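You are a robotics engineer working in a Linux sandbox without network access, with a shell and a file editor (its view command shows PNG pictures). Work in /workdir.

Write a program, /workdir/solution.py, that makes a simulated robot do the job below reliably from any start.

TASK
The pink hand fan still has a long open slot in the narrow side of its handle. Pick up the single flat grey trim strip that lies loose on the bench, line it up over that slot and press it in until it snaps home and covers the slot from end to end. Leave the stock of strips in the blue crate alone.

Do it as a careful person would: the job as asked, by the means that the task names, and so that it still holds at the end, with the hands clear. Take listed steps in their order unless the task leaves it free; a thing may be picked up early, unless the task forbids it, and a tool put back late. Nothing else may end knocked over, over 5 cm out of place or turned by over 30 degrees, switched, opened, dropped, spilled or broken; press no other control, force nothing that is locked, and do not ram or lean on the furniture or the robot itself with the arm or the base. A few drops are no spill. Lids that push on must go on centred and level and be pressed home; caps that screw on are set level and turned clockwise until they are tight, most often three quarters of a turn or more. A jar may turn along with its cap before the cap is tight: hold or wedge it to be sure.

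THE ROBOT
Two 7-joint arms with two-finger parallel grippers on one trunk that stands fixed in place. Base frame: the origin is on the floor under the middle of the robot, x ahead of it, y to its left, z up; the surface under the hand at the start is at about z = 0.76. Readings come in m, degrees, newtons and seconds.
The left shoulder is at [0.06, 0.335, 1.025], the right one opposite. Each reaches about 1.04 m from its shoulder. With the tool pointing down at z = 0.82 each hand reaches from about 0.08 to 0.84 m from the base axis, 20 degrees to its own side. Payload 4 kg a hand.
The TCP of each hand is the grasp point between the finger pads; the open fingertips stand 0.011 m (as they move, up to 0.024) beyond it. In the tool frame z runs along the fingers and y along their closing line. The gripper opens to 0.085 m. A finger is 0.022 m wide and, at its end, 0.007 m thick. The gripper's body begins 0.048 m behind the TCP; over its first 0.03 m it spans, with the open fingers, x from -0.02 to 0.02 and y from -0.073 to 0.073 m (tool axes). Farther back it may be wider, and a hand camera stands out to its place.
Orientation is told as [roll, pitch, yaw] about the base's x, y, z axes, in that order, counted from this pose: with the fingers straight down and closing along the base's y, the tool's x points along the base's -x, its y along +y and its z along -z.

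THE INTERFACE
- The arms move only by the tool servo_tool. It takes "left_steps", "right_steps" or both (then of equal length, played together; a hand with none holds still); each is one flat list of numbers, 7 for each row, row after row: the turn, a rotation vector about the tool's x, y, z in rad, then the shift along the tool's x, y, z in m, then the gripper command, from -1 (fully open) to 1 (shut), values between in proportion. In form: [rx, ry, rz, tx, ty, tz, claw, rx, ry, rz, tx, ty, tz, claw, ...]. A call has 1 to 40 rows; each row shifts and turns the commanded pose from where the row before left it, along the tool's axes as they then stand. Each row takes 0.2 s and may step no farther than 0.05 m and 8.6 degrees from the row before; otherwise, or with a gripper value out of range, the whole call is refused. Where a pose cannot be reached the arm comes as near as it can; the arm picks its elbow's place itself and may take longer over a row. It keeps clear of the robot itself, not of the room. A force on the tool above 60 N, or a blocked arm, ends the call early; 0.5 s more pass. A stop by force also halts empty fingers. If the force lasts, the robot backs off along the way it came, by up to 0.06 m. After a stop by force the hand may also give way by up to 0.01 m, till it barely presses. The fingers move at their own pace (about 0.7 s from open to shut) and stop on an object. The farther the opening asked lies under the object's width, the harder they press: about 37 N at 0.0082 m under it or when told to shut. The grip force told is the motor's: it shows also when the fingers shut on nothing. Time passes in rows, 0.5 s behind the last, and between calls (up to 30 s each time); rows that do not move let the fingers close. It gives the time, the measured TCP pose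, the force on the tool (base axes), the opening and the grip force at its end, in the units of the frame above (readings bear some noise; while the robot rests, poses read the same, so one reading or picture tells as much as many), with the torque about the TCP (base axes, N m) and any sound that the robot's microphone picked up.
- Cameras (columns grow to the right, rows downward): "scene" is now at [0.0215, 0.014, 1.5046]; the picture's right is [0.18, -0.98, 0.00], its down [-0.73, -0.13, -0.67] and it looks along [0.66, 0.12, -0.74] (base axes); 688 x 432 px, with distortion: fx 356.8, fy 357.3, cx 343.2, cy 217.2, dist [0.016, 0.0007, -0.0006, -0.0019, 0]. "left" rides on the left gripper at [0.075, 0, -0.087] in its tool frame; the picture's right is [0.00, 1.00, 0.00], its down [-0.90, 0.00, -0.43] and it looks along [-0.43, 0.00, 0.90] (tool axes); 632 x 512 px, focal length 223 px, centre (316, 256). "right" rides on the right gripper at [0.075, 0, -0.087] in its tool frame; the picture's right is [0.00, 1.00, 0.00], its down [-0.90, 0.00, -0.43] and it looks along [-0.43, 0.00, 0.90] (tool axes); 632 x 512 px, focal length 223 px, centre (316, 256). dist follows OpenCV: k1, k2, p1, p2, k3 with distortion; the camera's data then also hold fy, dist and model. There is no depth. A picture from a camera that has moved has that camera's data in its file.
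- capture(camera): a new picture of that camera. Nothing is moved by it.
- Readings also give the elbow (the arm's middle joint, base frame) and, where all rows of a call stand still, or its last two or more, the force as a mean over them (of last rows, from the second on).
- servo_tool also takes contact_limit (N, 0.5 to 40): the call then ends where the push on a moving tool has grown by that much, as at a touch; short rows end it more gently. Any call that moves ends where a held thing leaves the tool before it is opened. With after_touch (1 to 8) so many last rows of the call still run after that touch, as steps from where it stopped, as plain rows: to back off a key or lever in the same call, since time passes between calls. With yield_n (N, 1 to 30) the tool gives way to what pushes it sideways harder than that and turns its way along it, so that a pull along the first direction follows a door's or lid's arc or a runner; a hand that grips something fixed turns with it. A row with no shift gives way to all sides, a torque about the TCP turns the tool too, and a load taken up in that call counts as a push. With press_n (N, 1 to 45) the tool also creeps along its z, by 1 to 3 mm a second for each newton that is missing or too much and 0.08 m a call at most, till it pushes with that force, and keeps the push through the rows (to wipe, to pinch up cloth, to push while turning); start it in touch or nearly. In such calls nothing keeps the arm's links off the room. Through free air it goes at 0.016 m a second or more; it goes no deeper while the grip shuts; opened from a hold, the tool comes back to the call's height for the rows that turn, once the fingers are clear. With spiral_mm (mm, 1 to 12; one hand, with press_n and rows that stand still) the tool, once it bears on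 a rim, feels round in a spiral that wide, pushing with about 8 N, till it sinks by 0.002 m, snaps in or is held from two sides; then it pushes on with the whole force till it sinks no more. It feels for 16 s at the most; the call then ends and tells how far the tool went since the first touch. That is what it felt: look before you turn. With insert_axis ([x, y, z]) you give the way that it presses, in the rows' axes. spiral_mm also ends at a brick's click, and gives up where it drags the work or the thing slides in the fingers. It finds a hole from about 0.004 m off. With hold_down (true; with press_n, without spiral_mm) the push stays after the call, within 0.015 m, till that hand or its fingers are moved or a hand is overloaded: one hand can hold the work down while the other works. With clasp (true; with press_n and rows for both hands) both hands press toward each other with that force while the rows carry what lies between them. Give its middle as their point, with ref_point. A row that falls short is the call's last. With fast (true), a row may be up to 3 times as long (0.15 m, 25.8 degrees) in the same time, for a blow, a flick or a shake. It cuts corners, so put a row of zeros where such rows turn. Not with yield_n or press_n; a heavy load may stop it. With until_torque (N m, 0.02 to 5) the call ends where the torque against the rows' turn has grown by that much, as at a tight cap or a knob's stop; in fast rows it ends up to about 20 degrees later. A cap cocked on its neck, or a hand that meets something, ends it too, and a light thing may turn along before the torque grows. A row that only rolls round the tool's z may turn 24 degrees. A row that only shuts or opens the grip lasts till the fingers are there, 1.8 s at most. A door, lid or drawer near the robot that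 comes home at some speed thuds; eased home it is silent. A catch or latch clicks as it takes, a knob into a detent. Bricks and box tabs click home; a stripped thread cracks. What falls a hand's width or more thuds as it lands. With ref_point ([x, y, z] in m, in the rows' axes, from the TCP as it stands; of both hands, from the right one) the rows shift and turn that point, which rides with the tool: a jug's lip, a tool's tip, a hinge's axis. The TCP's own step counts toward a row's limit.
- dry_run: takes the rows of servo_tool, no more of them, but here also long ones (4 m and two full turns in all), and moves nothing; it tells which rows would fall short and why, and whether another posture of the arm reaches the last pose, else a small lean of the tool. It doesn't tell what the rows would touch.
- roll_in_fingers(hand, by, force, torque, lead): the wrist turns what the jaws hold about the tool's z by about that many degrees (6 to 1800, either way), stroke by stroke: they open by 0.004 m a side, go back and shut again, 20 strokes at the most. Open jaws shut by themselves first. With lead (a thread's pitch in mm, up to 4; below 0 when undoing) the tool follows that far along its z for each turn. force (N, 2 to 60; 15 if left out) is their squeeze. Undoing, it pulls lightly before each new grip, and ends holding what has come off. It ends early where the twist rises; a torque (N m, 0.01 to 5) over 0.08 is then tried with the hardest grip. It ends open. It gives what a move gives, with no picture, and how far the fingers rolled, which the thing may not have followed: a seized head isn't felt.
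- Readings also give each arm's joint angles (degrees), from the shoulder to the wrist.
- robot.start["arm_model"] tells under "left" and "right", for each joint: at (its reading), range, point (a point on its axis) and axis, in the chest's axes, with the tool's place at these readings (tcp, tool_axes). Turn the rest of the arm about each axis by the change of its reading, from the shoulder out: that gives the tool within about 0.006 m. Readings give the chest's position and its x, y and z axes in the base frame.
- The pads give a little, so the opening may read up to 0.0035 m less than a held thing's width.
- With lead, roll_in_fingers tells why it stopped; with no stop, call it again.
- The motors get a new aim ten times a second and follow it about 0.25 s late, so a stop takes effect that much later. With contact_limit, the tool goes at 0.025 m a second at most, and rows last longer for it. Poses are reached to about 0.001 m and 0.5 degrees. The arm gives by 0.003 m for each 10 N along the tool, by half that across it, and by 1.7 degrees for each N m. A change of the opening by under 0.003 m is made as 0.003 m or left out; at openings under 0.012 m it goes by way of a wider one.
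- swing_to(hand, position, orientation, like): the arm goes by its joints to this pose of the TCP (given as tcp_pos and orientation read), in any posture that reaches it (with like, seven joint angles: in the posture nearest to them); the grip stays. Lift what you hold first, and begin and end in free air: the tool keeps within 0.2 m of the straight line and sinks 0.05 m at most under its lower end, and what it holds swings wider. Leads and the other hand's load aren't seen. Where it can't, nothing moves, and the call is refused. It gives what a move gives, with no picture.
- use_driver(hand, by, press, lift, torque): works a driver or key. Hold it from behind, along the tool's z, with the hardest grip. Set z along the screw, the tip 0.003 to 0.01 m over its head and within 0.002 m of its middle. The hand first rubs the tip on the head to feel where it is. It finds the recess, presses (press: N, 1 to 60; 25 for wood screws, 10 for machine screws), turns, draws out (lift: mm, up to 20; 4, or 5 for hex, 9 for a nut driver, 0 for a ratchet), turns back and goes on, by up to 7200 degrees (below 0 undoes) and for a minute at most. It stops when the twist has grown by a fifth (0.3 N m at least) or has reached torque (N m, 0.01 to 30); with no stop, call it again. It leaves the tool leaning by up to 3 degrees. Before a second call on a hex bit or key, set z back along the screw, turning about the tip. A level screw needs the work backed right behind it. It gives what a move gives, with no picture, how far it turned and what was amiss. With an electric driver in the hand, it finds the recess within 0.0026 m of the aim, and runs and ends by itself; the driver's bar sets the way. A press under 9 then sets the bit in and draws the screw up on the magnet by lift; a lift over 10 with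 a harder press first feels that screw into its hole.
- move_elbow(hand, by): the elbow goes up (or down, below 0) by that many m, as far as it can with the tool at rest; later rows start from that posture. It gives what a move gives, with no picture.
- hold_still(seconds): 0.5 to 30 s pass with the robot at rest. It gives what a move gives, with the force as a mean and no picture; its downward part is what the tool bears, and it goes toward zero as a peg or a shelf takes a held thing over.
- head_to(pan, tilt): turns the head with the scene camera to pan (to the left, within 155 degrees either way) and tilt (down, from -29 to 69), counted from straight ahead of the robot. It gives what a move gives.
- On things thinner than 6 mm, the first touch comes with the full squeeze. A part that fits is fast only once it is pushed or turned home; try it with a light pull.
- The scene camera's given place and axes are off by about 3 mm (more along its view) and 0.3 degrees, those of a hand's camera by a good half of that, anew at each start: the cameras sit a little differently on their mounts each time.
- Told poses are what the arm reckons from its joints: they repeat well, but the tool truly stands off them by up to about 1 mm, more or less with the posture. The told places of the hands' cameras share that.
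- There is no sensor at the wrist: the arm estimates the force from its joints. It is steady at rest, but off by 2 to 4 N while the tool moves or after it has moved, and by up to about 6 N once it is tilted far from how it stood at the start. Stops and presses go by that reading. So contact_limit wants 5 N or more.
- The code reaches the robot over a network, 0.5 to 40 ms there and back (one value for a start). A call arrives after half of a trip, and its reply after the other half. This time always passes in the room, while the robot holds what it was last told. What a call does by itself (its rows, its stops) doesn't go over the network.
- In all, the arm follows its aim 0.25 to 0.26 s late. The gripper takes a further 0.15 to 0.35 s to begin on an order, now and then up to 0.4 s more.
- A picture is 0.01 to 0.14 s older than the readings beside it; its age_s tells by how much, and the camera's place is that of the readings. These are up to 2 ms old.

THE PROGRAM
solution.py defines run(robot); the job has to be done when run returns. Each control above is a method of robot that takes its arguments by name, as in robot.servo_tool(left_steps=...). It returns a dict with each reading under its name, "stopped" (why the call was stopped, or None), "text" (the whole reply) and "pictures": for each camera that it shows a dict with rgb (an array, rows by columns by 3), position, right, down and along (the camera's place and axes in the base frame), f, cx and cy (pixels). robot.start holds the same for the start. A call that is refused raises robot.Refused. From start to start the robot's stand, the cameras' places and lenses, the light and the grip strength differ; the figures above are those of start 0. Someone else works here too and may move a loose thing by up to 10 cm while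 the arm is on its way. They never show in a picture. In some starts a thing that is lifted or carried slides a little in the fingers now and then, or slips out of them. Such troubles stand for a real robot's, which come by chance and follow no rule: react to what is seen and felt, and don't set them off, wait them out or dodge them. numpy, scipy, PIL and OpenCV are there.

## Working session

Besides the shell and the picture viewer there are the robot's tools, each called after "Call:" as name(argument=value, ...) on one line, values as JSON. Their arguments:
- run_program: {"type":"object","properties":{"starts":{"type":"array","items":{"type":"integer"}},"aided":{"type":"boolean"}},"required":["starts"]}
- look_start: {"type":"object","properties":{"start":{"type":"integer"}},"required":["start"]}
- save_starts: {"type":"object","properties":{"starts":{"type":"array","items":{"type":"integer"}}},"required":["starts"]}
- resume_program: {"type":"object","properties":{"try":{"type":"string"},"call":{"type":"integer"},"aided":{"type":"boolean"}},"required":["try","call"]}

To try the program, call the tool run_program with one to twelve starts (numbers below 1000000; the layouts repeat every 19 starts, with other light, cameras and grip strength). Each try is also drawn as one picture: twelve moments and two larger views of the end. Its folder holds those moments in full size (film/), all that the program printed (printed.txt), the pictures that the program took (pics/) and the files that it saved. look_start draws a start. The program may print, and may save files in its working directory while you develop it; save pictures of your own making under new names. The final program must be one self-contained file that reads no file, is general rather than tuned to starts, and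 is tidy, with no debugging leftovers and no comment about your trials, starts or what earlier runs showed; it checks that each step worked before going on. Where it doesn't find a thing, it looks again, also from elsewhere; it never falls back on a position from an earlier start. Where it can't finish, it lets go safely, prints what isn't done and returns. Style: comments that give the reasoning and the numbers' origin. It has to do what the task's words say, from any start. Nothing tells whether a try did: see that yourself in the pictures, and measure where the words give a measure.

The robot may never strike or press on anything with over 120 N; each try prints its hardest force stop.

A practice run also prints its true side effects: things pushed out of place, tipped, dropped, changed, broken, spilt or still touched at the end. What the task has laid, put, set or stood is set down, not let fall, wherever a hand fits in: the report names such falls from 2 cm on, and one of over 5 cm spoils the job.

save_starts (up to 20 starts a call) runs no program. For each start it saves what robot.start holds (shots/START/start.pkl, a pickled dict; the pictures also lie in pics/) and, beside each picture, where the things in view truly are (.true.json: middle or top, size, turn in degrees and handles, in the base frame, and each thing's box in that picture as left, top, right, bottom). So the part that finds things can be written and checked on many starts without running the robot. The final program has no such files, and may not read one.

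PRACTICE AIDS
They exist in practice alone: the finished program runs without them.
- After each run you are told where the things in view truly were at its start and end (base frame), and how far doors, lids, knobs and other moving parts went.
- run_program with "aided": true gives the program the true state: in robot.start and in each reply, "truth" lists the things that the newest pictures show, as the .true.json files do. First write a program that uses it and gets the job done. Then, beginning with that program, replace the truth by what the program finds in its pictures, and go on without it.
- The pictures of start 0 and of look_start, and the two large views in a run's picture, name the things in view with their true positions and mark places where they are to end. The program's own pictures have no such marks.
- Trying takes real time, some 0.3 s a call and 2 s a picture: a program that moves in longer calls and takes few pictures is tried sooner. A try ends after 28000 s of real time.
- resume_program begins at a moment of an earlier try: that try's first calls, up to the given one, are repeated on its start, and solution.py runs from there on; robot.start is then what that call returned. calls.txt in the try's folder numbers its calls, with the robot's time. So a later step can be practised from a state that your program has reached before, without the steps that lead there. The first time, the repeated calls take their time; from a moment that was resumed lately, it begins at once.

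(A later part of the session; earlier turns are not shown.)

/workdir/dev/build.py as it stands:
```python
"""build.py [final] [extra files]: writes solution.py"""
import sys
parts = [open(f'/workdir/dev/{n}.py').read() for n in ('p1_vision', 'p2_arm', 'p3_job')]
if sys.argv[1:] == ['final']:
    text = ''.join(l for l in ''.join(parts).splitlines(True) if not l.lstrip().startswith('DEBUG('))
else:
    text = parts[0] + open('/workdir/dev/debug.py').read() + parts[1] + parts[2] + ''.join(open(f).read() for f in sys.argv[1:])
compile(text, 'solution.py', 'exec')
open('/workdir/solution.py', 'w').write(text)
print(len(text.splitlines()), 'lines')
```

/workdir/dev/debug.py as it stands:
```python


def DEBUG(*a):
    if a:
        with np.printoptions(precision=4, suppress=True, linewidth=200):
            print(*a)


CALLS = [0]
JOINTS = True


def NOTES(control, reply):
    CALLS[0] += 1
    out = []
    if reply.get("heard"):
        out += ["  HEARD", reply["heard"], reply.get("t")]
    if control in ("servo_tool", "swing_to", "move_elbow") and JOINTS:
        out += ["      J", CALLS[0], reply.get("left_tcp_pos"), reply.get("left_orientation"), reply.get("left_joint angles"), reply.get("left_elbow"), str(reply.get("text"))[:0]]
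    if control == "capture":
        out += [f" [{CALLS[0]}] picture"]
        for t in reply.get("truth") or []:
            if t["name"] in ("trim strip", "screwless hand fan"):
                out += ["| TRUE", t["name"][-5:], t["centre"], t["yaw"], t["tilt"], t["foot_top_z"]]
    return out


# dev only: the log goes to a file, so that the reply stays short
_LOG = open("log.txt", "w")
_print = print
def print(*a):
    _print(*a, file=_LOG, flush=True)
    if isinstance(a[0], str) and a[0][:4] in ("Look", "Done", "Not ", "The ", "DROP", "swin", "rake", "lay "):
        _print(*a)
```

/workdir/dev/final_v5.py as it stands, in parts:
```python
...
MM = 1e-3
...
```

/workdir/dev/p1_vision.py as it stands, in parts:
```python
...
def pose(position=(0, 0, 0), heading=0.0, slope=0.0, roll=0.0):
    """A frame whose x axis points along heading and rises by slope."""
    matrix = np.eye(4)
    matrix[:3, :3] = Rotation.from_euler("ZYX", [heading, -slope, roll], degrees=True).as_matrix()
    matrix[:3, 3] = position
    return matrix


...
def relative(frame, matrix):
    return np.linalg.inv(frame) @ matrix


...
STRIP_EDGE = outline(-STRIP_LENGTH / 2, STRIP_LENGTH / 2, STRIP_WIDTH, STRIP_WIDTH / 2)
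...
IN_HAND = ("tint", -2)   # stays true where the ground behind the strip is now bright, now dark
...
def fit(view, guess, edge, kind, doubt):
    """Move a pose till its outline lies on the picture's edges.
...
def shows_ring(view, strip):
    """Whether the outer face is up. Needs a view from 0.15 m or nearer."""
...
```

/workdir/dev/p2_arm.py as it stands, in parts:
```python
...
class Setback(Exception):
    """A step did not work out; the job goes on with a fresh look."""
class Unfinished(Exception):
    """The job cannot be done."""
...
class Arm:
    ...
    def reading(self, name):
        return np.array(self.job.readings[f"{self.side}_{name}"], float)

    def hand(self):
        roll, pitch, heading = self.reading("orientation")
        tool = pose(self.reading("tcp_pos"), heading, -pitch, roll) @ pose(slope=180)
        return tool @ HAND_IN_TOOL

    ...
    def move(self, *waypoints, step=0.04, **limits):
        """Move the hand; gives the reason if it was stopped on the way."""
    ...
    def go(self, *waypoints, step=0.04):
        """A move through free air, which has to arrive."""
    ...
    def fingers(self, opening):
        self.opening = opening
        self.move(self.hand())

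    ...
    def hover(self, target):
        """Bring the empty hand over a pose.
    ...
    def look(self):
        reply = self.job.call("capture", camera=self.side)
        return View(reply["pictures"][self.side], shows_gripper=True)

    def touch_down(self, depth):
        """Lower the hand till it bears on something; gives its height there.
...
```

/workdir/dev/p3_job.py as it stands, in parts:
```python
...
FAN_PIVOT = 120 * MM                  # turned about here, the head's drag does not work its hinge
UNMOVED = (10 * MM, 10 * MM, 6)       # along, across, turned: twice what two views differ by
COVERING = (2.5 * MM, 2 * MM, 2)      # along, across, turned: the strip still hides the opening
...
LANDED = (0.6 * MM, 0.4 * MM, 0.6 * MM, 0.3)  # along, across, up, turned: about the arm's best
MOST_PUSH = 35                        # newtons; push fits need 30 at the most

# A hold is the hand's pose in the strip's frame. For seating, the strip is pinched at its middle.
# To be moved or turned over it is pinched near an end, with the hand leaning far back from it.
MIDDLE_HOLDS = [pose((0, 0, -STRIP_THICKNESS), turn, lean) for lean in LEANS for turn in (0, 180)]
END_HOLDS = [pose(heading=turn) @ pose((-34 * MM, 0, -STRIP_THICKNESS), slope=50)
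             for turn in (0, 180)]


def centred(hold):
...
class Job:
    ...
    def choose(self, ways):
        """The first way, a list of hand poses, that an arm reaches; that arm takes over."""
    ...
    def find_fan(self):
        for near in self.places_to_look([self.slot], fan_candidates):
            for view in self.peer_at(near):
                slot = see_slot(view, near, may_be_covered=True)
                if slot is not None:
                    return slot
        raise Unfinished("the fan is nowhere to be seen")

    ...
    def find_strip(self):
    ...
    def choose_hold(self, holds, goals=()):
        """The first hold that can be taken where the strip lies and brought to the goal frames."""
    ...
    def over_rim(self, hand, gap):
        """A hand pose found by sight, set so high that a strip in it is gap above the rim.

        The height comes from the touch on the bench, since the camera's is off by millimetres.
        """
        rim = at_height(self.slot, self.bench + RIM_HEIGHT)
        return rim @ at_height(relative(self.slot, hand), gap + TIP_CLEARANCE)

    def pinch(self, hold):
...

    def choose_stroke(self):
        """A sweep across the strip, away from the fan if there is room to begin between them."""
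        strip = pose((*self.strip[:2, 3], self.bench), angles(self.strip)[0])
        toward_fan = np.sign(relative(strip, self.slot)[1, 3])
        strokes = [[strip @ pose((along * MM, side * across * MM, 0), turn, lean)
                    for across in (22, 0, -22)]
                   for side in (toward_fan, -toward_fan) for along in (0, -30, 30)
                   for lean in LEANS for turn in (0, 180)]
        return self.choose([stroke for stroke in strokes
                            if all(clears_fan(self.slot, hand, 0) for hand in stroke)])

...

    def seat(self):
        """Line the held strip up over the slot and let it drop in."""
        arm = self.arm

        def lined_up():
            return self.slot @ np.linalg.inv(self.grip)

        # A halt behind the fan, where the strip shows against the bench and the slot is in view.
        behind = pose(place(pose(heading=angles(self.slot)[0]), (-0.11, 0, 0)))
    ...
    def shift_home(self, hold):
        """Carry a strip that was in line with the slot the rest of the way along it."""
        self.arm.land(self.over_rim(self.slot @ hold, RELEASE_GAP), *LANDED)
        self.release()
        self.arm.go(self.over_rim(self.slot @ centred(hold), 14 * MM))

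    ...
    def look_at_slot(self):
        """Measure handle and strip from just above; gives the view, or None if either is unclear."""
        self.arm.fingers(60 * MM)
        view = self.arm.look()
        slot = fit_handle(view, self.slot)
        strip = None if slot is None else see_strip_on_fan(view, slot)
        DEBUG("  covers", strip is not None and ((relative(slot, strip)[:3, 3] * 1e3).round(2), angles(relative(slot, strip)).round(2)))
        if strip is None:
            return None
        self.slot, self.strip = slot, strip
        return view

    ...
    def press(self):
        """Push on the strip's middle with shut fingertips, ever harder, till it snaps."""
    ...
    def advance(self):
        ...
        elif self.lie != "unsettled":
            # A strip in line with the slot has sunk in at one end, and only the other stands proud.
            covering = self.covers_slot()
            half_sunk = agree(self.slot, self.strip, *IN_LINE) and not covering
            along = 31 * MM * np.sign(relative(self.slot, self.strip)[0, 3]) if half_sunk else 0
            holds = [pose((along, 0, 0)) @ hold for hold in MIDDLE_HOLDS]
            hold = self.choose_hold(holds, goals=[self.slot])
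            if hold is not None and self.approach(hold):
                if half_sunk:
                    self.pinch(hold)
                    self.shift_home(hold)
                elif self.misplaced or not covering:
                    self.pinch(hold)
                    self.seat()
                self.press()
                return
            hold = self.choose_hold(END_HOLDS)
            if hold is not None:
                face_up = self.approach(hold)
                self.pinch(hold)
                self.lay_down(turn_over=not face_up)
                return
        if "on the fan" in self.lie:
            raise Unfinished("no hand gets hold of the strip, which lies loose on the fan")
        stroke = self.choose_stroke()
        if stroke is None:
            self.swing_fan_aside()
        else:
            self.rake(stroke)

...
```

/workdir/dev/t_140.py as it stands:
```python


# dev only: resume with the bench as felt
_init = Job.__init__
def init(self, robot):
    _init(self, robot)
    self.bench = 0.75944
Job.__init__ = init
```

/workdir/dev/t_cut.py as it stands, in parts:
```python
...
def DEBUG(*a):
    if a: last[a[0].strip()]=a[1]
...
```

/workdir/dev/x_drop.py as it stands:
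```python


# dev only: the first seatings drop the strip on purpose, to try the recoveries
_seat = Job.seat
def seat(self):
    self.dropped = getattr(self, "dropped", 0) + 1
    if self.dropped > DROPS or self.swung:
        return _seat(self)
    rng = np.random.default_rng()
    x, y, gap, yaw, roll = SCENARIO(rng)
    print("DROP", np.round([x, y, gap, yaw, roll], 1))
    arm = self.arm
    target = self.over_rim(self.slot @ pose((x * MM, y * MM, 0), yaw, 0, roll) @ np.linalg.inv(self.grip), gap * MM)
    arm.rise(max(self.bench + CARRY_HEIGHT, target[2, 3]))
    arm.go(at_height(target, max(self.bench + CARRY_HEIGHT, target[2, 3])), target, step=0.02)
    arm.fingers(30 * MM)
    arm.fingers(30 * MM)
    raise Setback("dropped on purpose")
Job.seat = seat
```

```bash
cd /workdir && grep -E "landed|pinched|Looking|TRUE strip|covers|hold" runs/062_start140090/log.txt | sed 's/.*| TRUE d fan/fan/' | uniq | head -120; grep -h "TRUE" runs/061_start0/log.txt | tail -3;  grep -h "press" runs/061_start0/log.txt | tail -8
```

```text
fan [0.813, -0.078, 0.783] -19.0 3 [0.76, 0.806] | TRUE strip [0.803, -0.073, 0.801] -19.0 177 [0.798, 0.805]
  covers (array([-0.29,  0.46,  0.15]), array([0.2 , 0.15, 0.01]))
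hold left [ 0. 32. -0.]
fan [0.813, -0.078, 0.783] -19.0 3 [0.76, 0.806] | TRUE strip [0.803, -0.073, 0.801] -19.0 177 [0.798, 0.805]
hold left [-0. 50.  0.]
fan [0.813, -0.078, 0.783] -19.0 3 [0.76, 0.806] | TRUE strip [0.803, -0.073, 0.801] -19.0 177 [0.798, 0.805]
  landed [-1.04 -0.56 -0.63] 0.02
  landed [ 0.07  0.03 -0.56] 0.22
  landed [ 0.23 -0.13 -0.06] 0.22
  pinched 0.0081 0.0 bench 0.75944
Looking again: the fingers missed the strip
fan [0.813, -0.078, 0.783] -18.0 3 [0.76, 0.806] | TRUE strip [0.802, -0.074, 0.801] -18.0 177 [0.798, 0.805]
  covers (array([-0.31,  0.31,  1.1 ]), array([-0.01, -0.01,  0.02]))
hold left [-0. 32.  0.]
fan [0.813, -0.078, 0.783] -18.0 3 [0.76, 0.806] | TRUE strip [0.802, -0.074, 0.801] -18.0 177 [0.798, 0.805]
hold left [ 0. 50.  0.]
fan [0.813, -0.078, 0.783] -18.0 3 [0.76, 0.806] | TRUE strip [0.802, -0.074, 0.801] -18.0 177 [0.798, 0.805]
  landed [-0.15  0.7  -0.17] 0.08
  pinched 0.0084 0.1 bench 0.75944
Looking again: the fingers missed the strip
fan [0.813, -0.078, 0.783] -18.0 3 [0.76, 0.806] | TRUE strip [0.802, -0.074, 0.801] -18.0 177 [0.798, 0.805]
  covers (array([-0.46,  0.29,  0.82]), array([ 0.07,  0.17, -0.01]))
hold left [ 0. 32. -0.]
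fan [0.813, -0.078, 0.783] -18.0 3 [0.76, 0.806] | TRUE strip [0.802, -0.074, 0.801] -18.0 177 [0.798, 0.805]
hold left [ 0. 50.  0.]
fan [0.813, -0.078, 0.783] -18.0 3 [0.76, 0.806] | TRUE strip [0.802, -0.074, 0.801] -18.0 177 [0.798, 0.805]
  landed [-0.46  1.25  0.15] 0.41
  landed [-0.28 -0.17  0.07] 0.41
  pinched 0.0096 0.2 bench 0.75944
Looking again: the fingers missed the strip
fan [0.813, -0.078, 0.783] -18.0 3 [0.76, 0.806] | TRUE strip [0.802, -0.074, 0.801] -18.0 177 [0.798, 0.805]
  covers (array([-1.41,  0.39,  4.52]), array([-0.07, -0.21,  0.  ]))
hold left [ 0. 32. -0.]
fan [0.813, -0.078, 0.783] -18.0 3 [0.76, 0.806] | TRUE strip [0.802, -0.074, 0.801] -18.0 177 [0.798, 0.805]
hold left [ 0. 50.  0.]
fan [0.813, -0.078, 0.783] -18.0 3 [0.76, 0.806] | TRUE strip [0.802, -0.074, 0.801] -18.0 177 [0.798, 0.805]
  landed [-0.4  -0.23  0.22] -0.23
  pinched 0.0093 0.0 bench 0.75944
Looking again: the fingers missed the strip
fan [0.813, -0.078, 0.783] -18.0 3 [0.76, 0.806] | TRUE strip [0.801, -0.075, 0.801] -18.0 177 [0.797, 0.805]
  covers (array([-0.89, -0.47,  0.29]), array([-0.3 ,  0.09,  0.03]))
hold left [ 0. 32. -0.]
fan [0.813, -0.078, 0.783] -18.0 3 [0.76, 0.806] | TRUE strip [0.801, -0.075, 0.801] -18.0 177 [0.797, 0.805]
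hold left [ 0. 50.  0.]
fan [0.813, -0.078, 0.783] -18.0 3 [0.76, 0.806] | TRUE strip [0.801, -0.075, 0.801] -18.0 177 [0.797, 0.805]
  landed [0.28 0.05 0.33] 0.03
  landed [ 0.56 -0.2  -0.47] -0.07
  landed [-0.13  0.04  0.83] -0.07
  landed [-0.29  0.16  0.03] -0.07
  pinched 0.0093 0.1 bench 0.75944
Looking again: the fingers missed the strip
fan [0.809, -0.083, 0.783] -15.0 3 [0.76, 0.806] | TRUE strip [0.797, -0.08, 0.801] -16.0 177 [0.797, 0.805]
  covers (array([-0.98, -0.14,  0.18]), array([-0.39,  0.09, -0.02]))
hold left [ 0. 32. -0.]
fan [0.809, -0.083, 0.783] -15.0 3 [0.76, 0.806] | TRUE strip [0.797, -0.08, 0.801] -16.0 177 [0.797, 0.805]
hold left [-0. 50. -0.]
fan [0.809, -0.083, 0.783] -15.0 3 [0.76, 0.806] | TRUE strip [0.797, -0.08, 0.801] -16.0 177 [0.797, 0.805]
  landed [-0.33  0.81  0.86] 0.2
  landed [-0.32  0.18  0.39] -0.1
  landed [ 0.37 -0.05  0.69] -0.1
  landed [ 0.1  -0.56  0.5 ] -0.3
  landed [ 0.75 -0.11  0.71] 0.5
  landed [-0.22  0.05  0.71] 0.6
  pinched 0.0093 1.0 bench 0.75944
Looking again: the fingers missed the strip
fan [0.81, -0.083, 0.783] -15.0 3 [0.76, 0.806] | TRUE strip [0.798, -0.08, 0.801] -15.0 177 [0.797, 0.805]
  covers (array([-1.07, -0.41, -0.18]), array([-0.28,  0.03,  0.04]))
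hold left [-0. 32.  0.]
fan [0.81, -0.083, 0.783] -15.0 3 [0.76, 0.806] | TRUE strip [0.798, -0.08, 0.801] -15.0 177 [0.797, 0.805]
hold left [ 0. 50. -0.]
fan [0.81, -0.083, 0.783] -15.0 3 [0.76, 0.806] | TRUE strip [0.798, -0.08, 0.801] -15.0 177 [0.797, 0.805]
  landed [-1.25 -0.64 -0.21] -0.08
  pinched 0.0229 33.1 bench 0.75944
Looking again: the fingers missed the strip
fan [0.811, -0.076, 0.783] -17.0 3 [0.76, 0.806] | TRUE strip [0.799, -0.072, 0.801] -17.0 177 [0.797, 0.805]
  covers (array([-1.11, -0.55, -0.12]), array([0.1 , 0.26, 0.04]))
hold left [-0. 32. -0.]
fan [0.811, -0.076, 0.783] -17.0 3 [0.76, 0.806] | TRUE strip [0.799, -0.072, 0.801] -17.0 177 [0.797, 0.805]
hold left None
Not done: the strip is not pressed into the slot, because no hand gets hold of the strip, which lies loose on the fan
 [219] picture | TRUE d fan [0.81, -0.083, 0.783] -15.0 3 [0.76, 0.806] | TRUE strip [0.799, -0.08, 0.806] -15.0 5 [0.802, 0.81]
 [223] picture | TRUE d fan [0.81, -0.083, 0.783] -15.0 3 [0.76, 0.806] | TRUE strip [0.799, -0.08, 0.802] -15.0 3 [0.799, 0.806]
 [236] picture | TRUE d fan [0.81, -0.083, 0.783] -14.0 3 [0.76, 0.806] | TRUE strip [0.799, -0.081, 0.801] -15.0 3 [0.798, 0.805]
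  press [-1.   0.4  3.7] [ 0.7994 -0.0813  0.8036] 44.1
  press [-1.9  0.5  7.2] [ 0.7996 -0.0812  0.8034] 43.9
  press [-2.2  0.3 10.3] [ 0.7997 -0.0812  0.8032] 43.7
  press [-3.8  1.4 13.2] [ 0.7998 -0.0813  0.8031] 43.6
  press [-4.6  2.5 16.6] [ 0.7999 -0.0815  0.8031] 43.5
  press [-4.1  2.  19.7] [ 0.8    -0.0815  0.8029] 43.4
  press [-4.4  2.6 22.9] [ 0.8    -0.0817  0.8028] 43.3
  press [-4.7  2.6 24.7] [ 0.7996 -0.0812  0.8018] 42.2
```

```bash
cd /workdir && cp dev/p3_v6pre.bak dev/p3_job.py && cat > solution.py <<'E'
def run(robot):
    print(robot.start["left_grip_width"], robot.start["left_grasp_force"], robot.start["left_tcp_pos"])
    r = robot.capture(camera="left")
    print([t for t in r["truth"] if t["name"] == "trim strip"])
E
sed -n 44,50p runs/061_start140090/calls.txt
```

```text
44 74.4 s servo_tool
45 75.8 s servo_tool
46 77.0 s servo_tool
47 78.3 s servo_tool
48 79.2 s servo_tool
49 80.3 s servo_tool
50 81.7 s servo_tool
```

Call:
resume_program(try="061_start140090", call=47, aided=true)

```text
start 140090: the program ran to its end; ended at 78 s after 1 calls; force stops 0; side effects: strip is still touched; picture: runs/063_start140090/film.png
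truly, at the start (base frame, m): screwless hand fan middle [0.813, -0.079, 0.783], turned -18.0 degrees; trim strip middle [0.72, 0.05, 0.761], turned -90.0 degrees
truly, at the end (base frame, m): screwless hand fan middle [0.813, -0.079, 0.783], turned -18.0 degrees; trim strip middle [0.805, -0.074, 0.814], turned -15.0 degrees; fan head middle [0.897, -0.106, 0.788], turned to 0.1 degrees (shut 0.0, open 80.0); charging cable middle [0.814, -0.17, 0.763]; charging plug middle [0.91, -0.172, 0.765], turned -91.0 degrees; phone middle [0.993, -0.174, 0.765], turned -91.0 degrees; red work block middle [0.85, -0.3, 0.775], turned -88.0 degrees; small screwdriver middle [0.891, -0.375, 0.764], turned -78.0 degrees; screw feeder middle [1.055, -0.341, 0.836], turned -90.0 degrees; driver bit middle [0.753, -0.511, 0.777], turned to -0.0 degrees (shut 0.0, open 360.0)
truly, parts that move: fan head turns from 0 (shut) to 80 (open) degrees: 0 at the start, 0 to 0.1 on the way, 0.1 at the end; driver bit turns from 0 (shut) to 360 (open) degrees: -0 at the start, -0 to -0 on the way, -0 at the end
0.0143 34.1 [0.8321, -0.0801, 0.8404]
[{'name': 'trim strip', 'centre': [0.805, -0.074, 0.814], 'size': [0.085, 0.014, 0.002], 'yaw': -15.0, 'tilt': 176, 'foot_top_z': [0.81, 0.818]}]
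```

Call:
resume_program(try="061_start140090", call=48, aided=true)

```text
start 140090: the program ran to its end; ended at 79 s after 1 calls; force stops 0; side effects: strip is still touched; picture: runs/064_start140090/film.png
truly, at the start (base frame, m): screwless hand fan middle [0.813, -0.079, 0.783], turned -18.0 degrees; trim strip middle [0.72, 0.05, 0.761], turned -90.0 degrees
truly, at the end (base frame, m): screwless hand fan middle [0.813, -0.079, 0.783], turned -18.0 degrees; trim strip middle [0.801, -0.077, 0.806], turned -12.0 degrees; fan head middle [0.897, -0.106, 0.788], turned to 0.1 degrees (shut 0.0, open 80.0); charging cable middle [0.814, -0.17, 0.763]; charging plug middle [0.91, -0.172, 0.765], turned -91.0 degrees; phone middle [0.993, -0.174, 0.765], turned -91.0 degrees; red work block middle [0.85, -0.3, 0.775], turned -88.0 degrees; small screwdriver middle [0.891, -0.375, 0.764], turned -78.0 degrees; screw feeder middle [1.055, -0.341, 0.836], turned -90.0 degrees; driver bit middle [0.753, -0.511, 0.777], turned to -0.0 degrees (shut 0.0, open 360.0)
truly, parts that move: fan head turns from 0 (shut) to 80 (open) degrees: 0.1 at the start, 0.1 to 0.1 on the way, 0.1 at the end; driver bit turns from 0 (shut) to 360 (open) degrees: -0 at the start, -0 to -0 on the way, -0 at the end
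0.0149 34.1 [0.828, -0.0804, 0.8325]
[{'name': 'trim strip', 'centre': [0.801, -0.077, 0.806], 'size': [0.085, 0.014, 0.002], 'yaw': -12.0, 'tilt': 176, 'foot_top_z': [0.802, 0.81]}]
```

```bash
cd /workdir && python3 - <<'E'
import re,glob,collections
n=0; drops=0
for f in sorted(glob.glob('runs/*/log.txt')):
    t=open(f).read()
    drops+=t.count('DROP')
    states=re.findall(r'TRUE d fan \[(.*?)\] (\S+) \d+ \[.*?\] \| TRUE strip \[(.*?)\] (\S+) (\d+) \[(.*?)\]',t)
    seen=[]
    for fan,fy,c,y,tilt,zz in states:
        c=eval(c)
        if int(tilt)>150 and 0.797<c[2]<0.808:
            k=(c[2],int(tilt),round(float(y)-float(fy)))
            if k not in seen: seen.append(k)
    if seen: print(f,seen[:6], 'Done' in t)
print(drops)
E
```

```text
runs/061_start140090/log.txt [(0.803, 170, 2), (0.801, 177, 0)] False
runs/062_start140090/log.txt [(0.801, 177, 0), (0.801, 177, -1)] False
152
```

```bash
cd /workdir && python3 - <<'E'
p='dev/p3_job.py'
t=open(p).read()
old=t[t.index('UNMOVED = '):t.index('MOST_PUSH = ')]
new='''MOST_PUSH = 35                        # newtons; push fits need 30 at the most

# Limits on a pose: along, across, (up,) turned.
UNMOVED = (10 * MM, 10 * MM, 6)               # twice what two views differ by
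COVERING = (2.5 * MM, 2 * MM, 2)              # the strip still hides the opening
IN_LINE = (45 * MM, 2 * MM, 2)                # the same but for a shift along the slot
ROUGHLY_IN_LINE = (45 * MM, 6 * MM, 6)        # that with the error of a slanted view added
LANDED = (0.6 * MM, 0.4 * MM, 0.6 * MM, 0.3)  # about the best that the arm can do
'''
t=t.replace(old+'MOST_PUSH = 35                        # newtons; push fits need 30 at the most\n',new)
t=t.replace('"""Measure handle and strip from just above; gives the view, or None if either is unclear."""','"""Measure handle and strip from just above; gives the view, or None if one is unclear."""')
open(p,'w').write(t)
E
sed -n 1,32p dev/p3_job.py; python3 dev/build.py final; awk 'length>100{print FILENAME": "FNR}' solution.py; grep -n DEBUG solution.py; python3 -m pyflakes solution.py 2>&1 | head; diff dev/final_v5.py solution.py
```

```text
# ------------------------------------------------------------------------------------------ job

ROUNDS = 40                           # a strip that has slipped out may take three to get back
LEANS = (32, 38, 26, 44, 20, 50, 14)  # best first: camera over the strip; more lean, more reach
PEER_HEIGHT = 100 * MM                # the camera then takes in 0.3 m to each side
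STRADDLE_OPENING = 23 * MM            # 4 mm spare on each side of the strip
TIP_CLEARANCE = 0.5 * MM              # the fingertips close this far over what the strip lies on
RELEASE_GAP = 2.5 * MM                # any nearer, a strip that tilts in the grip drags the fan
FAN_SWING = 21                        # shifts the handle's middle by 4 cm: both within the limits
FAN_PIVOT = 120 * MM                  # turned about here, the head's drag does not work its hinge
MOST_PUSH = 35                        # newtons; push fits need 30 at the most

# Limits on a pose: along, across, (up,) turned.
UNMOVED = (10 * MM, 10 * MM, 6)               # twice what two views differ by
COVERING = (2.5 * MM, 2 * MM, 2)              # the strip still hides the opening
IN_LINE = (45 * MM, 2 * MM, 2)                # the same but for a shift along the slot
ROUGHLY_IN_LINE = (45 * MM, 6 * MM, 6)        # that with the error of a slanted view added
LANDED = (0.6 * MM, 0.4 * MM, 0.6 * MM, 0.3)  # about the best that the arm can do

# A hold is the hand's pose in the strip's frame. For seating, the strip is pinched at its middle.
# To be moved or turned over it is pinched near an end, with the hand leaning far back from it.
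MIDDLE_HOLDS = [pose((0, 0, -STRIP_THICKNESS), turn, lean) for lean in LEANS for turn in (0, 180)]
END_HOLDS = [pose(heading=turn) @ pose((-34 * MM, 0, -STRIP_THICKNESS), slope=50)
             for turn in (0, 180)]


def centred(hold):
    return pose((-hold[0, 3], 0, 0)) @ hold


1115 lines
python3.13: No module named pyflakes
646,649d645
< UNMOVED = (10 * MM, 10 * MM, 6)       # along, across, turned: twice what two views differ by
< COVERING = (2.5 * MM, 2 * MM, 2)      # along, across, turned: the strip still hides the opening
< IN_LINE = (45 * MM, 2 * MM, 2)        # the same but for a shift along the slot
< LANDED = (0.6 * MM, 0.4 * MM, 0.6 * MM, 0.3)  # along, across, up, turned: about the arm's best
651a648,654
> # Limits on a pose: along, across, (up,) turned.
> UNMOVED = (10 * MM, 10 * MM, 6)               # twice what two views differ by
> COVERING = (2.5 * MM, 2 * MM, 2)              # the strip still hides the opening
> IN_LINE = (45 * MM, 2 * MM, 2)                # the same but for a shift along the slot
> ROUGHLY_IN_LINE = (45 * MM, 6 * MM, 6)        # that with the error of a slanted view added
> LANDED = (0.6 * MM, 0.4 * MM, 0.6 * MM, 0.3)  # about the best that the arm can do
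> 
971,972c974,975
<     def covers_slot(self):
<         """Whether the strip lies over the slot from end to end; None if it is not made out."""
---
>     def look_at_slot(self):
>         """Measure handle and strip from just above; gives the view, or None if one is unclear."""
977c980,1006
<         return None if strip is None else agree(slot, strip, *COVERING)
---
>         if strip is None:
>             return None
>         self.slot, self.strip = slot, strip
>         return view
> 
>     def covers_slot(self):
>         return agree(self.slot, self.strip, *COVERING)
> 
>     def lies_ready(self):
>         """Whether a strip found on the fan only needs pressing; if so, the hand ends over it.
> 
>         That is judged from straight above: seen aslant, the handle's flank shifts its outline.
>         """
>         if not agree(self.slot, self.strip, *ROUGHLY_IN_LINE):
>             return False
>         way = self.choose([[raised(self.slot @ hold, lift) for lift in (0, CARRY_HEIGHT)]
>                            for hold in MIDDLE_HOLDS])
>         if way is None:
>             return False
>         hold = relative(self.slot, way[0])
>         self.arm.hover(way[0])
>         self.arm.go(self.over_rim(way[0], 14 * MM), step=0.02)
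>         view = self.look_at_slot()
>         if view is None or self.misplaced or not self.covers_slot():
>             return False
>         self.arm.go(self.over_rim(self.slot @ hold, 14 * MM))
>         return shows_ring(view, self.strip)
982,983c1011
<         covers = self.covers_slot()
<         if covers is None:
---
>         if self.look_at_slot() is None:
985c1013
<         if not covers:
---
>         if not self.covers_slot():
1013a1042,1044
>         if self.lie == "on the fan" and self.lies_ready():
>             self.press()
>             return
1022c1053
<             covering = agree(self.slot, self.strip, *COVERING)
---
>             covering = self.covers_slot()
1072c1103
<         if job.covers_slot():
---
>         if job.look_at_slot() is not None and job.covers_slot():
```

```bash
cd /workdir && cp solution.py dev/final_v6.py && cp dev/p3_job.py dev/p3_v6.bak && python3 - <<'E'
p='dev/p3_job.py'
t=open(p).read()
t=t.replace('''    def choose_stroke(self):''','''    def slide_toward_butt(self):
        """Drag the strip along the handle under the shut fingertips, out of the recess.

        They bear on its far half, which leaves its near end free to ride up onto the rim.
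        """
        x, y = relative(self.slot, self.strip)[:2, 3]
        way = self.choose([[self.slot @ pose((x + along * MM, y, 0)) @ hold for along in (25, 5)]
                           for hold in MIDDLE_HOLDS])
        if way is None:
            raise Unfinished("no hand gets at the strip, which lies loose on the fan")
        DEBUG("slide")
        arm = self.arm
        arm.hover(way[0])
        arm.fingers(0)
        arm.go(self.over_rim(way[0], 14 * MM), step=0.02)
        arm.touch_down(20 * MM)
        DEBUG("  force", arm.reading("wrist_force"), arm.hand()[:3, 3])
        arm.move(pose(way[1][:3, 3] - way[0][:3, 3]) @ arm.hand(), step=2 * MM)
        DEBUG("  force", arm.reading("wrist_force"), arm.hand()[:3, 3])

    def choose_stroke(self):''')
t=t.replace('''            raise Unfinished("no hand gets hold of the strip, which lies loose on the fan")
        stroke = self.choose_stroke()''','''            self.slide_toward_butt()
            return
        stroke = self.choose_stroke()''')
open(p,'w').write(t)
E
cat >> dev/t_140.py <<'E'

_advance = Job.advance
def advance(self):
    if not self.missed:
        self.slot = self.find_fan()
        self.lie, self.strip = self.find_strip()
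        self.missed = 3 * [self.strip @ h for h in END_HOLDS]
    _advance(self)
Job.advance = advance
E
python3 dev/build.py dev/t_140.py
```

```text
1212 lines
```

Call:
resume_program(try="061_start140090", call=92, aided=true)

```text
start 140090: the program ran to its end; ended at 1724 s after 900 calls; force stops 0; side effects: none; picture: runs/065_start140090/film.png
truly, at the start (base frame, m): screwless hand fan middle [0.813, -0.079, 0.783], turned -18.0 degrees; trim strip middle [0.72, 0.05, 0.761], turned -90.0 degrees
truly, at the end (base frame, m): screwless hand fan middle [0.813, -0.078, 0.783], turned -18.0 degrees
truly, parts that move: fan head turns from 0 (shut) to 80 (open) degrees: 0.1 at the start, 0 to 0.1 on the way, 0 at the end; driver bit turns from 0 (shut) to 360 (open) degrees: -0 at the start, -0 to -0 on the way, -0 at the end
Not done: the strip is not pressed into the slot, because it did not snap in within 40 rounds
```

```bash
cd /workdir && grep -E "force|slide|TRUE strip|covers" runs/065_start140090/log.txt | sed 's/.*| TRUE d fan/fan/' | uniq | head -40
```

```text
fan [0.813, -0.078, 0.783] -19.0 3 [0.76, 0.806] | TRUE strip [0.803, -0.073, 0.801] -19.0 177 [0.798, 0.805]
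  covers (array([-0.14,  0.43,  1.24]), array([-0.06, -0.05,  0.  ]))
fan [0.813, -0.078, 0.783] -19.0 3 [0.76, 0.806] | TRUE strip [0.803, -0.073, 0.801] -19.0 177 [0.798, 0.805]
slide
  stopped: stopped in row 20 (left hand): the force on the tool changed by as much as was asked; the commanded  [ 0.8271 -0.0789  0.8035]
  stopped: stopped in row 5 (left hand): the force on the tool changed by as much as was asked; the commanded p [ 0.8268 -0.0789  0.8035]
  force [-0.5  0.2  0.8] [ 0.8268 -0.0789  0.8035]
  force [ 0.8  1.5 -0.6] [ 0.8084 -0.0732  0.8028]
fan [0.813, -0.078, 0.783] -19.0 3 [0.76, 0.806] | TRUE strip [0.803, -0.073, 0.801] -19.0 177 [0.798, 0.805]
  covers (array([0.01, 0.31, 2.18]), array([0.01, 0.13, 0.01]))
fan [0.813, -0.078, 0.783] -19.0 3 [0.76, 0.806] | TRUE strip [0.803, -0.073, 0.801] -19.0 177 [0.798, 0.805]
slide
  stopped: stopped in row 20 (left hand): the force on the tool changed by as much as was asked; the commanded  [ 0.8277 -0.0797  0.8036]
  stopped: stopped in row 6 (left hand): the force on the tool changed by as much as was asked; the commanded p [ 0.8274 -0.0796  0.8036]
  force [0.6 0.8 0.9] [ 0.8274 -0.0796  0.8036]
  force [ 1.2 -0.8 -1.2] [ 0.8081 -0.0736  0.8024]
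fan [0.813, -0.078, 0.783] -19.0 3 [0.76, 0.806] | TRUE strip [0.803, -0.074, 0.801] -19.0 177 [0.798, 0.805]
  covers (array([0.05, 0.36, 2.9 ]), array([ 0.02, -0.09, -0.01]))
fan [0.813, -0.078, 0.783] -19.0 3 [0.76, 0.806] | TRUE strip [0.803, -0.074, 0.801] -19.0 177 [0.798, 0.805]
slide
  stopped: stopped in row 21 (left hand): the force on the tool changed by as much as was asked; the commanded  [ 0.827  -0.0784  0.8033]
  force [-1.3  1.7  3.3] [ 0.827  -0.0785  0.8031]
  force [2.4 0.1 3. ] [ 0.8109 -0.073   0.8024]
fan [0.813, -0.078, 0.783] -19.0 3 [0.76, 0.806] | TRUE strip [0.803, -0.073, 0.801] -19.0 177 [0.798, 0.805]
  covers (array([0.55, 0.28, 0.11]), array([0.05, 0.2 , 0.02]))
fan [0.813, -0.078, 0.783] -19.0 3 [0.76, 0.806] | TRUE strip [0.803, -0.073, 0.801] -19.0 177 [0.798, 0.805]
slide
  stopped: stopped in row 19 (left hand): the force on the tool changed by as much as was asked; the commanded  [ 0.8289 -0.0802  0.8035]
  stopped: stopped in row 5 (left hand): the force on the tool changed by as much as was asked; the commanded p [ 0.8285 -0.0801  0.8035]
  force [-1.2  1.6  0.5] [ 0.8285 -0.0801  0.8035]
  force [ 0.6 -0.6 -1.4] [ 0.8098 -0.0743  0.8024]
fan [0.813, -0.078, 0.783] -19.0 3 [0.76, 0.806] | TRUE strip [0.803, -0.073, 0.801] -19.0 177 [0.798, 0.805]
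  covers (array([-2.53,  0.42,  2.66]), array([-0.13, -0.07,  0.  ]))
slide
  stopped: stopped in row 21 (left hand): the force on the tool changed by as much as was asked; the commanded  [ 0.8254 -0.0787  0.8031]
  stopped: stopped in row 6 (left hand): the force on the tool changed by as much as was asked; the commanded p [ 0.8252 -0.0786  0.8031]
  force [0.9 0.6 0.9] [ 0.8252 -0.0786  0.8031]
  force [ 0.4  1.8 -0.8] [ 0.8067 -0.0724  0.8025]
fan [0.813, -0.078, 0.783] -19.0 3 [0.76, 0.806] | TRUE strip [0.803, -0.073, 0.801] -19.0 177 [0.798, 0.805]
  covers (array([-2.6 ,  0.33,  3.03]), array([-0.06,  0.03, -0.  ]))
```

```bash
cd /workdir && cp dev/p3_v6.bak dev/p3_job.py && python3 - <<'E'
p='dev/p3_job.py'
t=open(p).read()
old=t[t.index("                if half_sunk:\n"):t.index("                self.press()\n                return\n            hold = self.choose_hold(END_HOLDS)")]
new='''                if self.misplaced or not covering:
                    self.pinch(hold)
                    if self.lie == "on the fan":
                        self.check_face()
                    if half_sunk:
                        self.shift_home(hold)
                    else:
                        self.seat()
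'''
t=t.replace(old,new)
t=t.replace('''    def seat(self):''','''    def check_face(self):
        """A strip that lay tilted may roll over in the squeeze. Face down in the recess it would
        be past pinching, as only its bevel would stand proud."""
        view = self.arm.look()
        strip, _ = fit(view, self.arm.hand() @ self.grip, STRIP_EDGE, IN_HAND,
                       (3, 2, 0.5, 3, 0.1, 0.1))
        DEBUG("  check_face")
        if not shows_ring(view, strip):
            raise Setback("the held strip does not show its outer face")

    def seat(self):''')
open(p,'w').write(t)
E
cat dev/s_line.py dev/s_near.py dev/s_mix.py dev/s_rim.py; cat > dev/t_140.py <<'E'


# dev only: resume with the strip held
def run(robot):
    job = Job(robot)
    job.arm.opening = 0
    hold = pose((31 * MM, 0, 0)) @ MIDDLE_HOLDS[0]
    job.grip = np.linalg.inv(hold)
    try:
        job.check_face()
    except Setback as s:
        print("Looking again:", s)
E
python3 dev/build.py dev/t_140.py
```

```text
DROPS = 2
def SCENARIO(rng):
    return rng.choice([rng.uniform(-14, -4), rng.uniform(4, 16)]), rng.uniform(-0.7, 0.7), rng.uniform(3, 6), rng.normal(0, 0.5), rng.uniform(-2, 2)

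DROPS = 1
def SCENARIO(rng):
    return rng.choice([-1, 1]) * rng.uniform(3, 16), rng.uniform(-1.5, 1.5), rng.uniform(3, 7), rng.uniform(-4, 4), 0
DROPS = 3
def SCENARIO(rng):
    k = rng.integers(3)
    if k == 0:
        return rng.uniform(-25, 14), rng.uniform(-5, 5), rng.uniform(5, 9), rng.normal(0, 8), rng.uniform(-8, 8)
    if k == 1:
        return rng.uniform(-110, -45), rng.uniform(-8, 8), rng.uniform(8, 22), rng.normal(0, 8), rng.uniform(-15, 15)
    return rng.uniform(-25, -3), rng.uniform(-1, 1), rng.uniform(3, 8), rng.normal(0, 1), rng.uniform(-4, 4)
DROPS = 4
def SCENARIO(rng):
    return rng.uniform(-25, 14), rng.uniform(-5, 5), rng.uniform(5, 9), rng.normal(0, 8), rng.uniform(-8, 8)
1198 lines
```

Call:
resume_program(try="061_start140090", call=47, aided=true)

```text
start 140090: the program ran to its end; ended at 78 s after 1 calls; force stops 0; side effects: strip is still touched; picture: runs/066_start140090/film.png
truly, at the start (base frame, m): screwless hand fan middle [0.813, -0.079, 0.783], turned -18.0 degrees; trim strip middle [0.72, 0.05, 0.761], turned -90.0 degrees
truly, at the end (base frame, m): screwless hand fan middle [0.813, -0.079, 0.783], turned -18.0 degrees; trim strip middle [0.805, -0.076, 0.814], turned -12.0 degrees; fan head middle [0.897, -0.106, 0.788], turned to 0.1 degrees (shut 0.0, open 80.0); charging cable middle [0.814, -0.17, 0.763]; charging plug middle [0.91, -0.172, 0.765], turned -91.0 degrees; phone middle [0.993, -0.174, 0.765], turned -91.0 degrees; red work block middle [0.85, -0.3, 0.775], turned -88.0 degrees; small screwdriver middle [0.891, -0.375, 0.764], turned -78.0 degrees; screw feeder middle [1.055, -0.341, 0.836], turned -90.0 degrees; driver bit middle [0.753, -0.511, 0.777], turned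 to -0.0 degrees (shut 0.0, open 360.0)
truly, parts that move: fan head turns from 0 (shut) to 80 (open) degrees: 0.1 at the start, 0.1 to 0.1 on the way, 0.1 at the end; driver bit turns from 0 (shut) to 360 (open) degrees: -0 at the start, -0 to -0 on the way, -0 at the end
Looking again: the held strip does not show its outer face
```

```bash
cd /workdir && cat runs/066_start140090/log.txt; cat > dev/s_ls.py <<'E'

DROPS = 2
def SCENARIO(rng):
    if rng.integers(2):
        return rng.uniform(-8, 8), rng.choice([-1, 1]) * rng.uniform(1, 4), rng.uniform(3, 7), rng.uniform(-3, 3), rng.uniform(-3, 3)
    return rng.choice([rng.uniform(-14, -4), rng.uniform(4, 16)]), rng.uniform(-0.7, 0.7), rng.uniform(3, 6), rng.normal(0, 0.5), rng.uniform(-2, 2)
E
python3 dev/build.py dev/x_drop.py dev/s_ls.py
```

```text
 [1] picture | TRUE d fan [0.813, -0.079, 0.783] -18.0 3 [0.76, 0.806] | TRUE strip [0.805, -0.076, 0.814] -11.0 176 [0.81, 0.818]
    fit 132 tint 0.36 [-0.32 -1.32 -0.09  6.33  0.    0.   -0.67]
  check_face
    ring 0.013
Looking again: the held strip does not show its outer face
1211 lines
```

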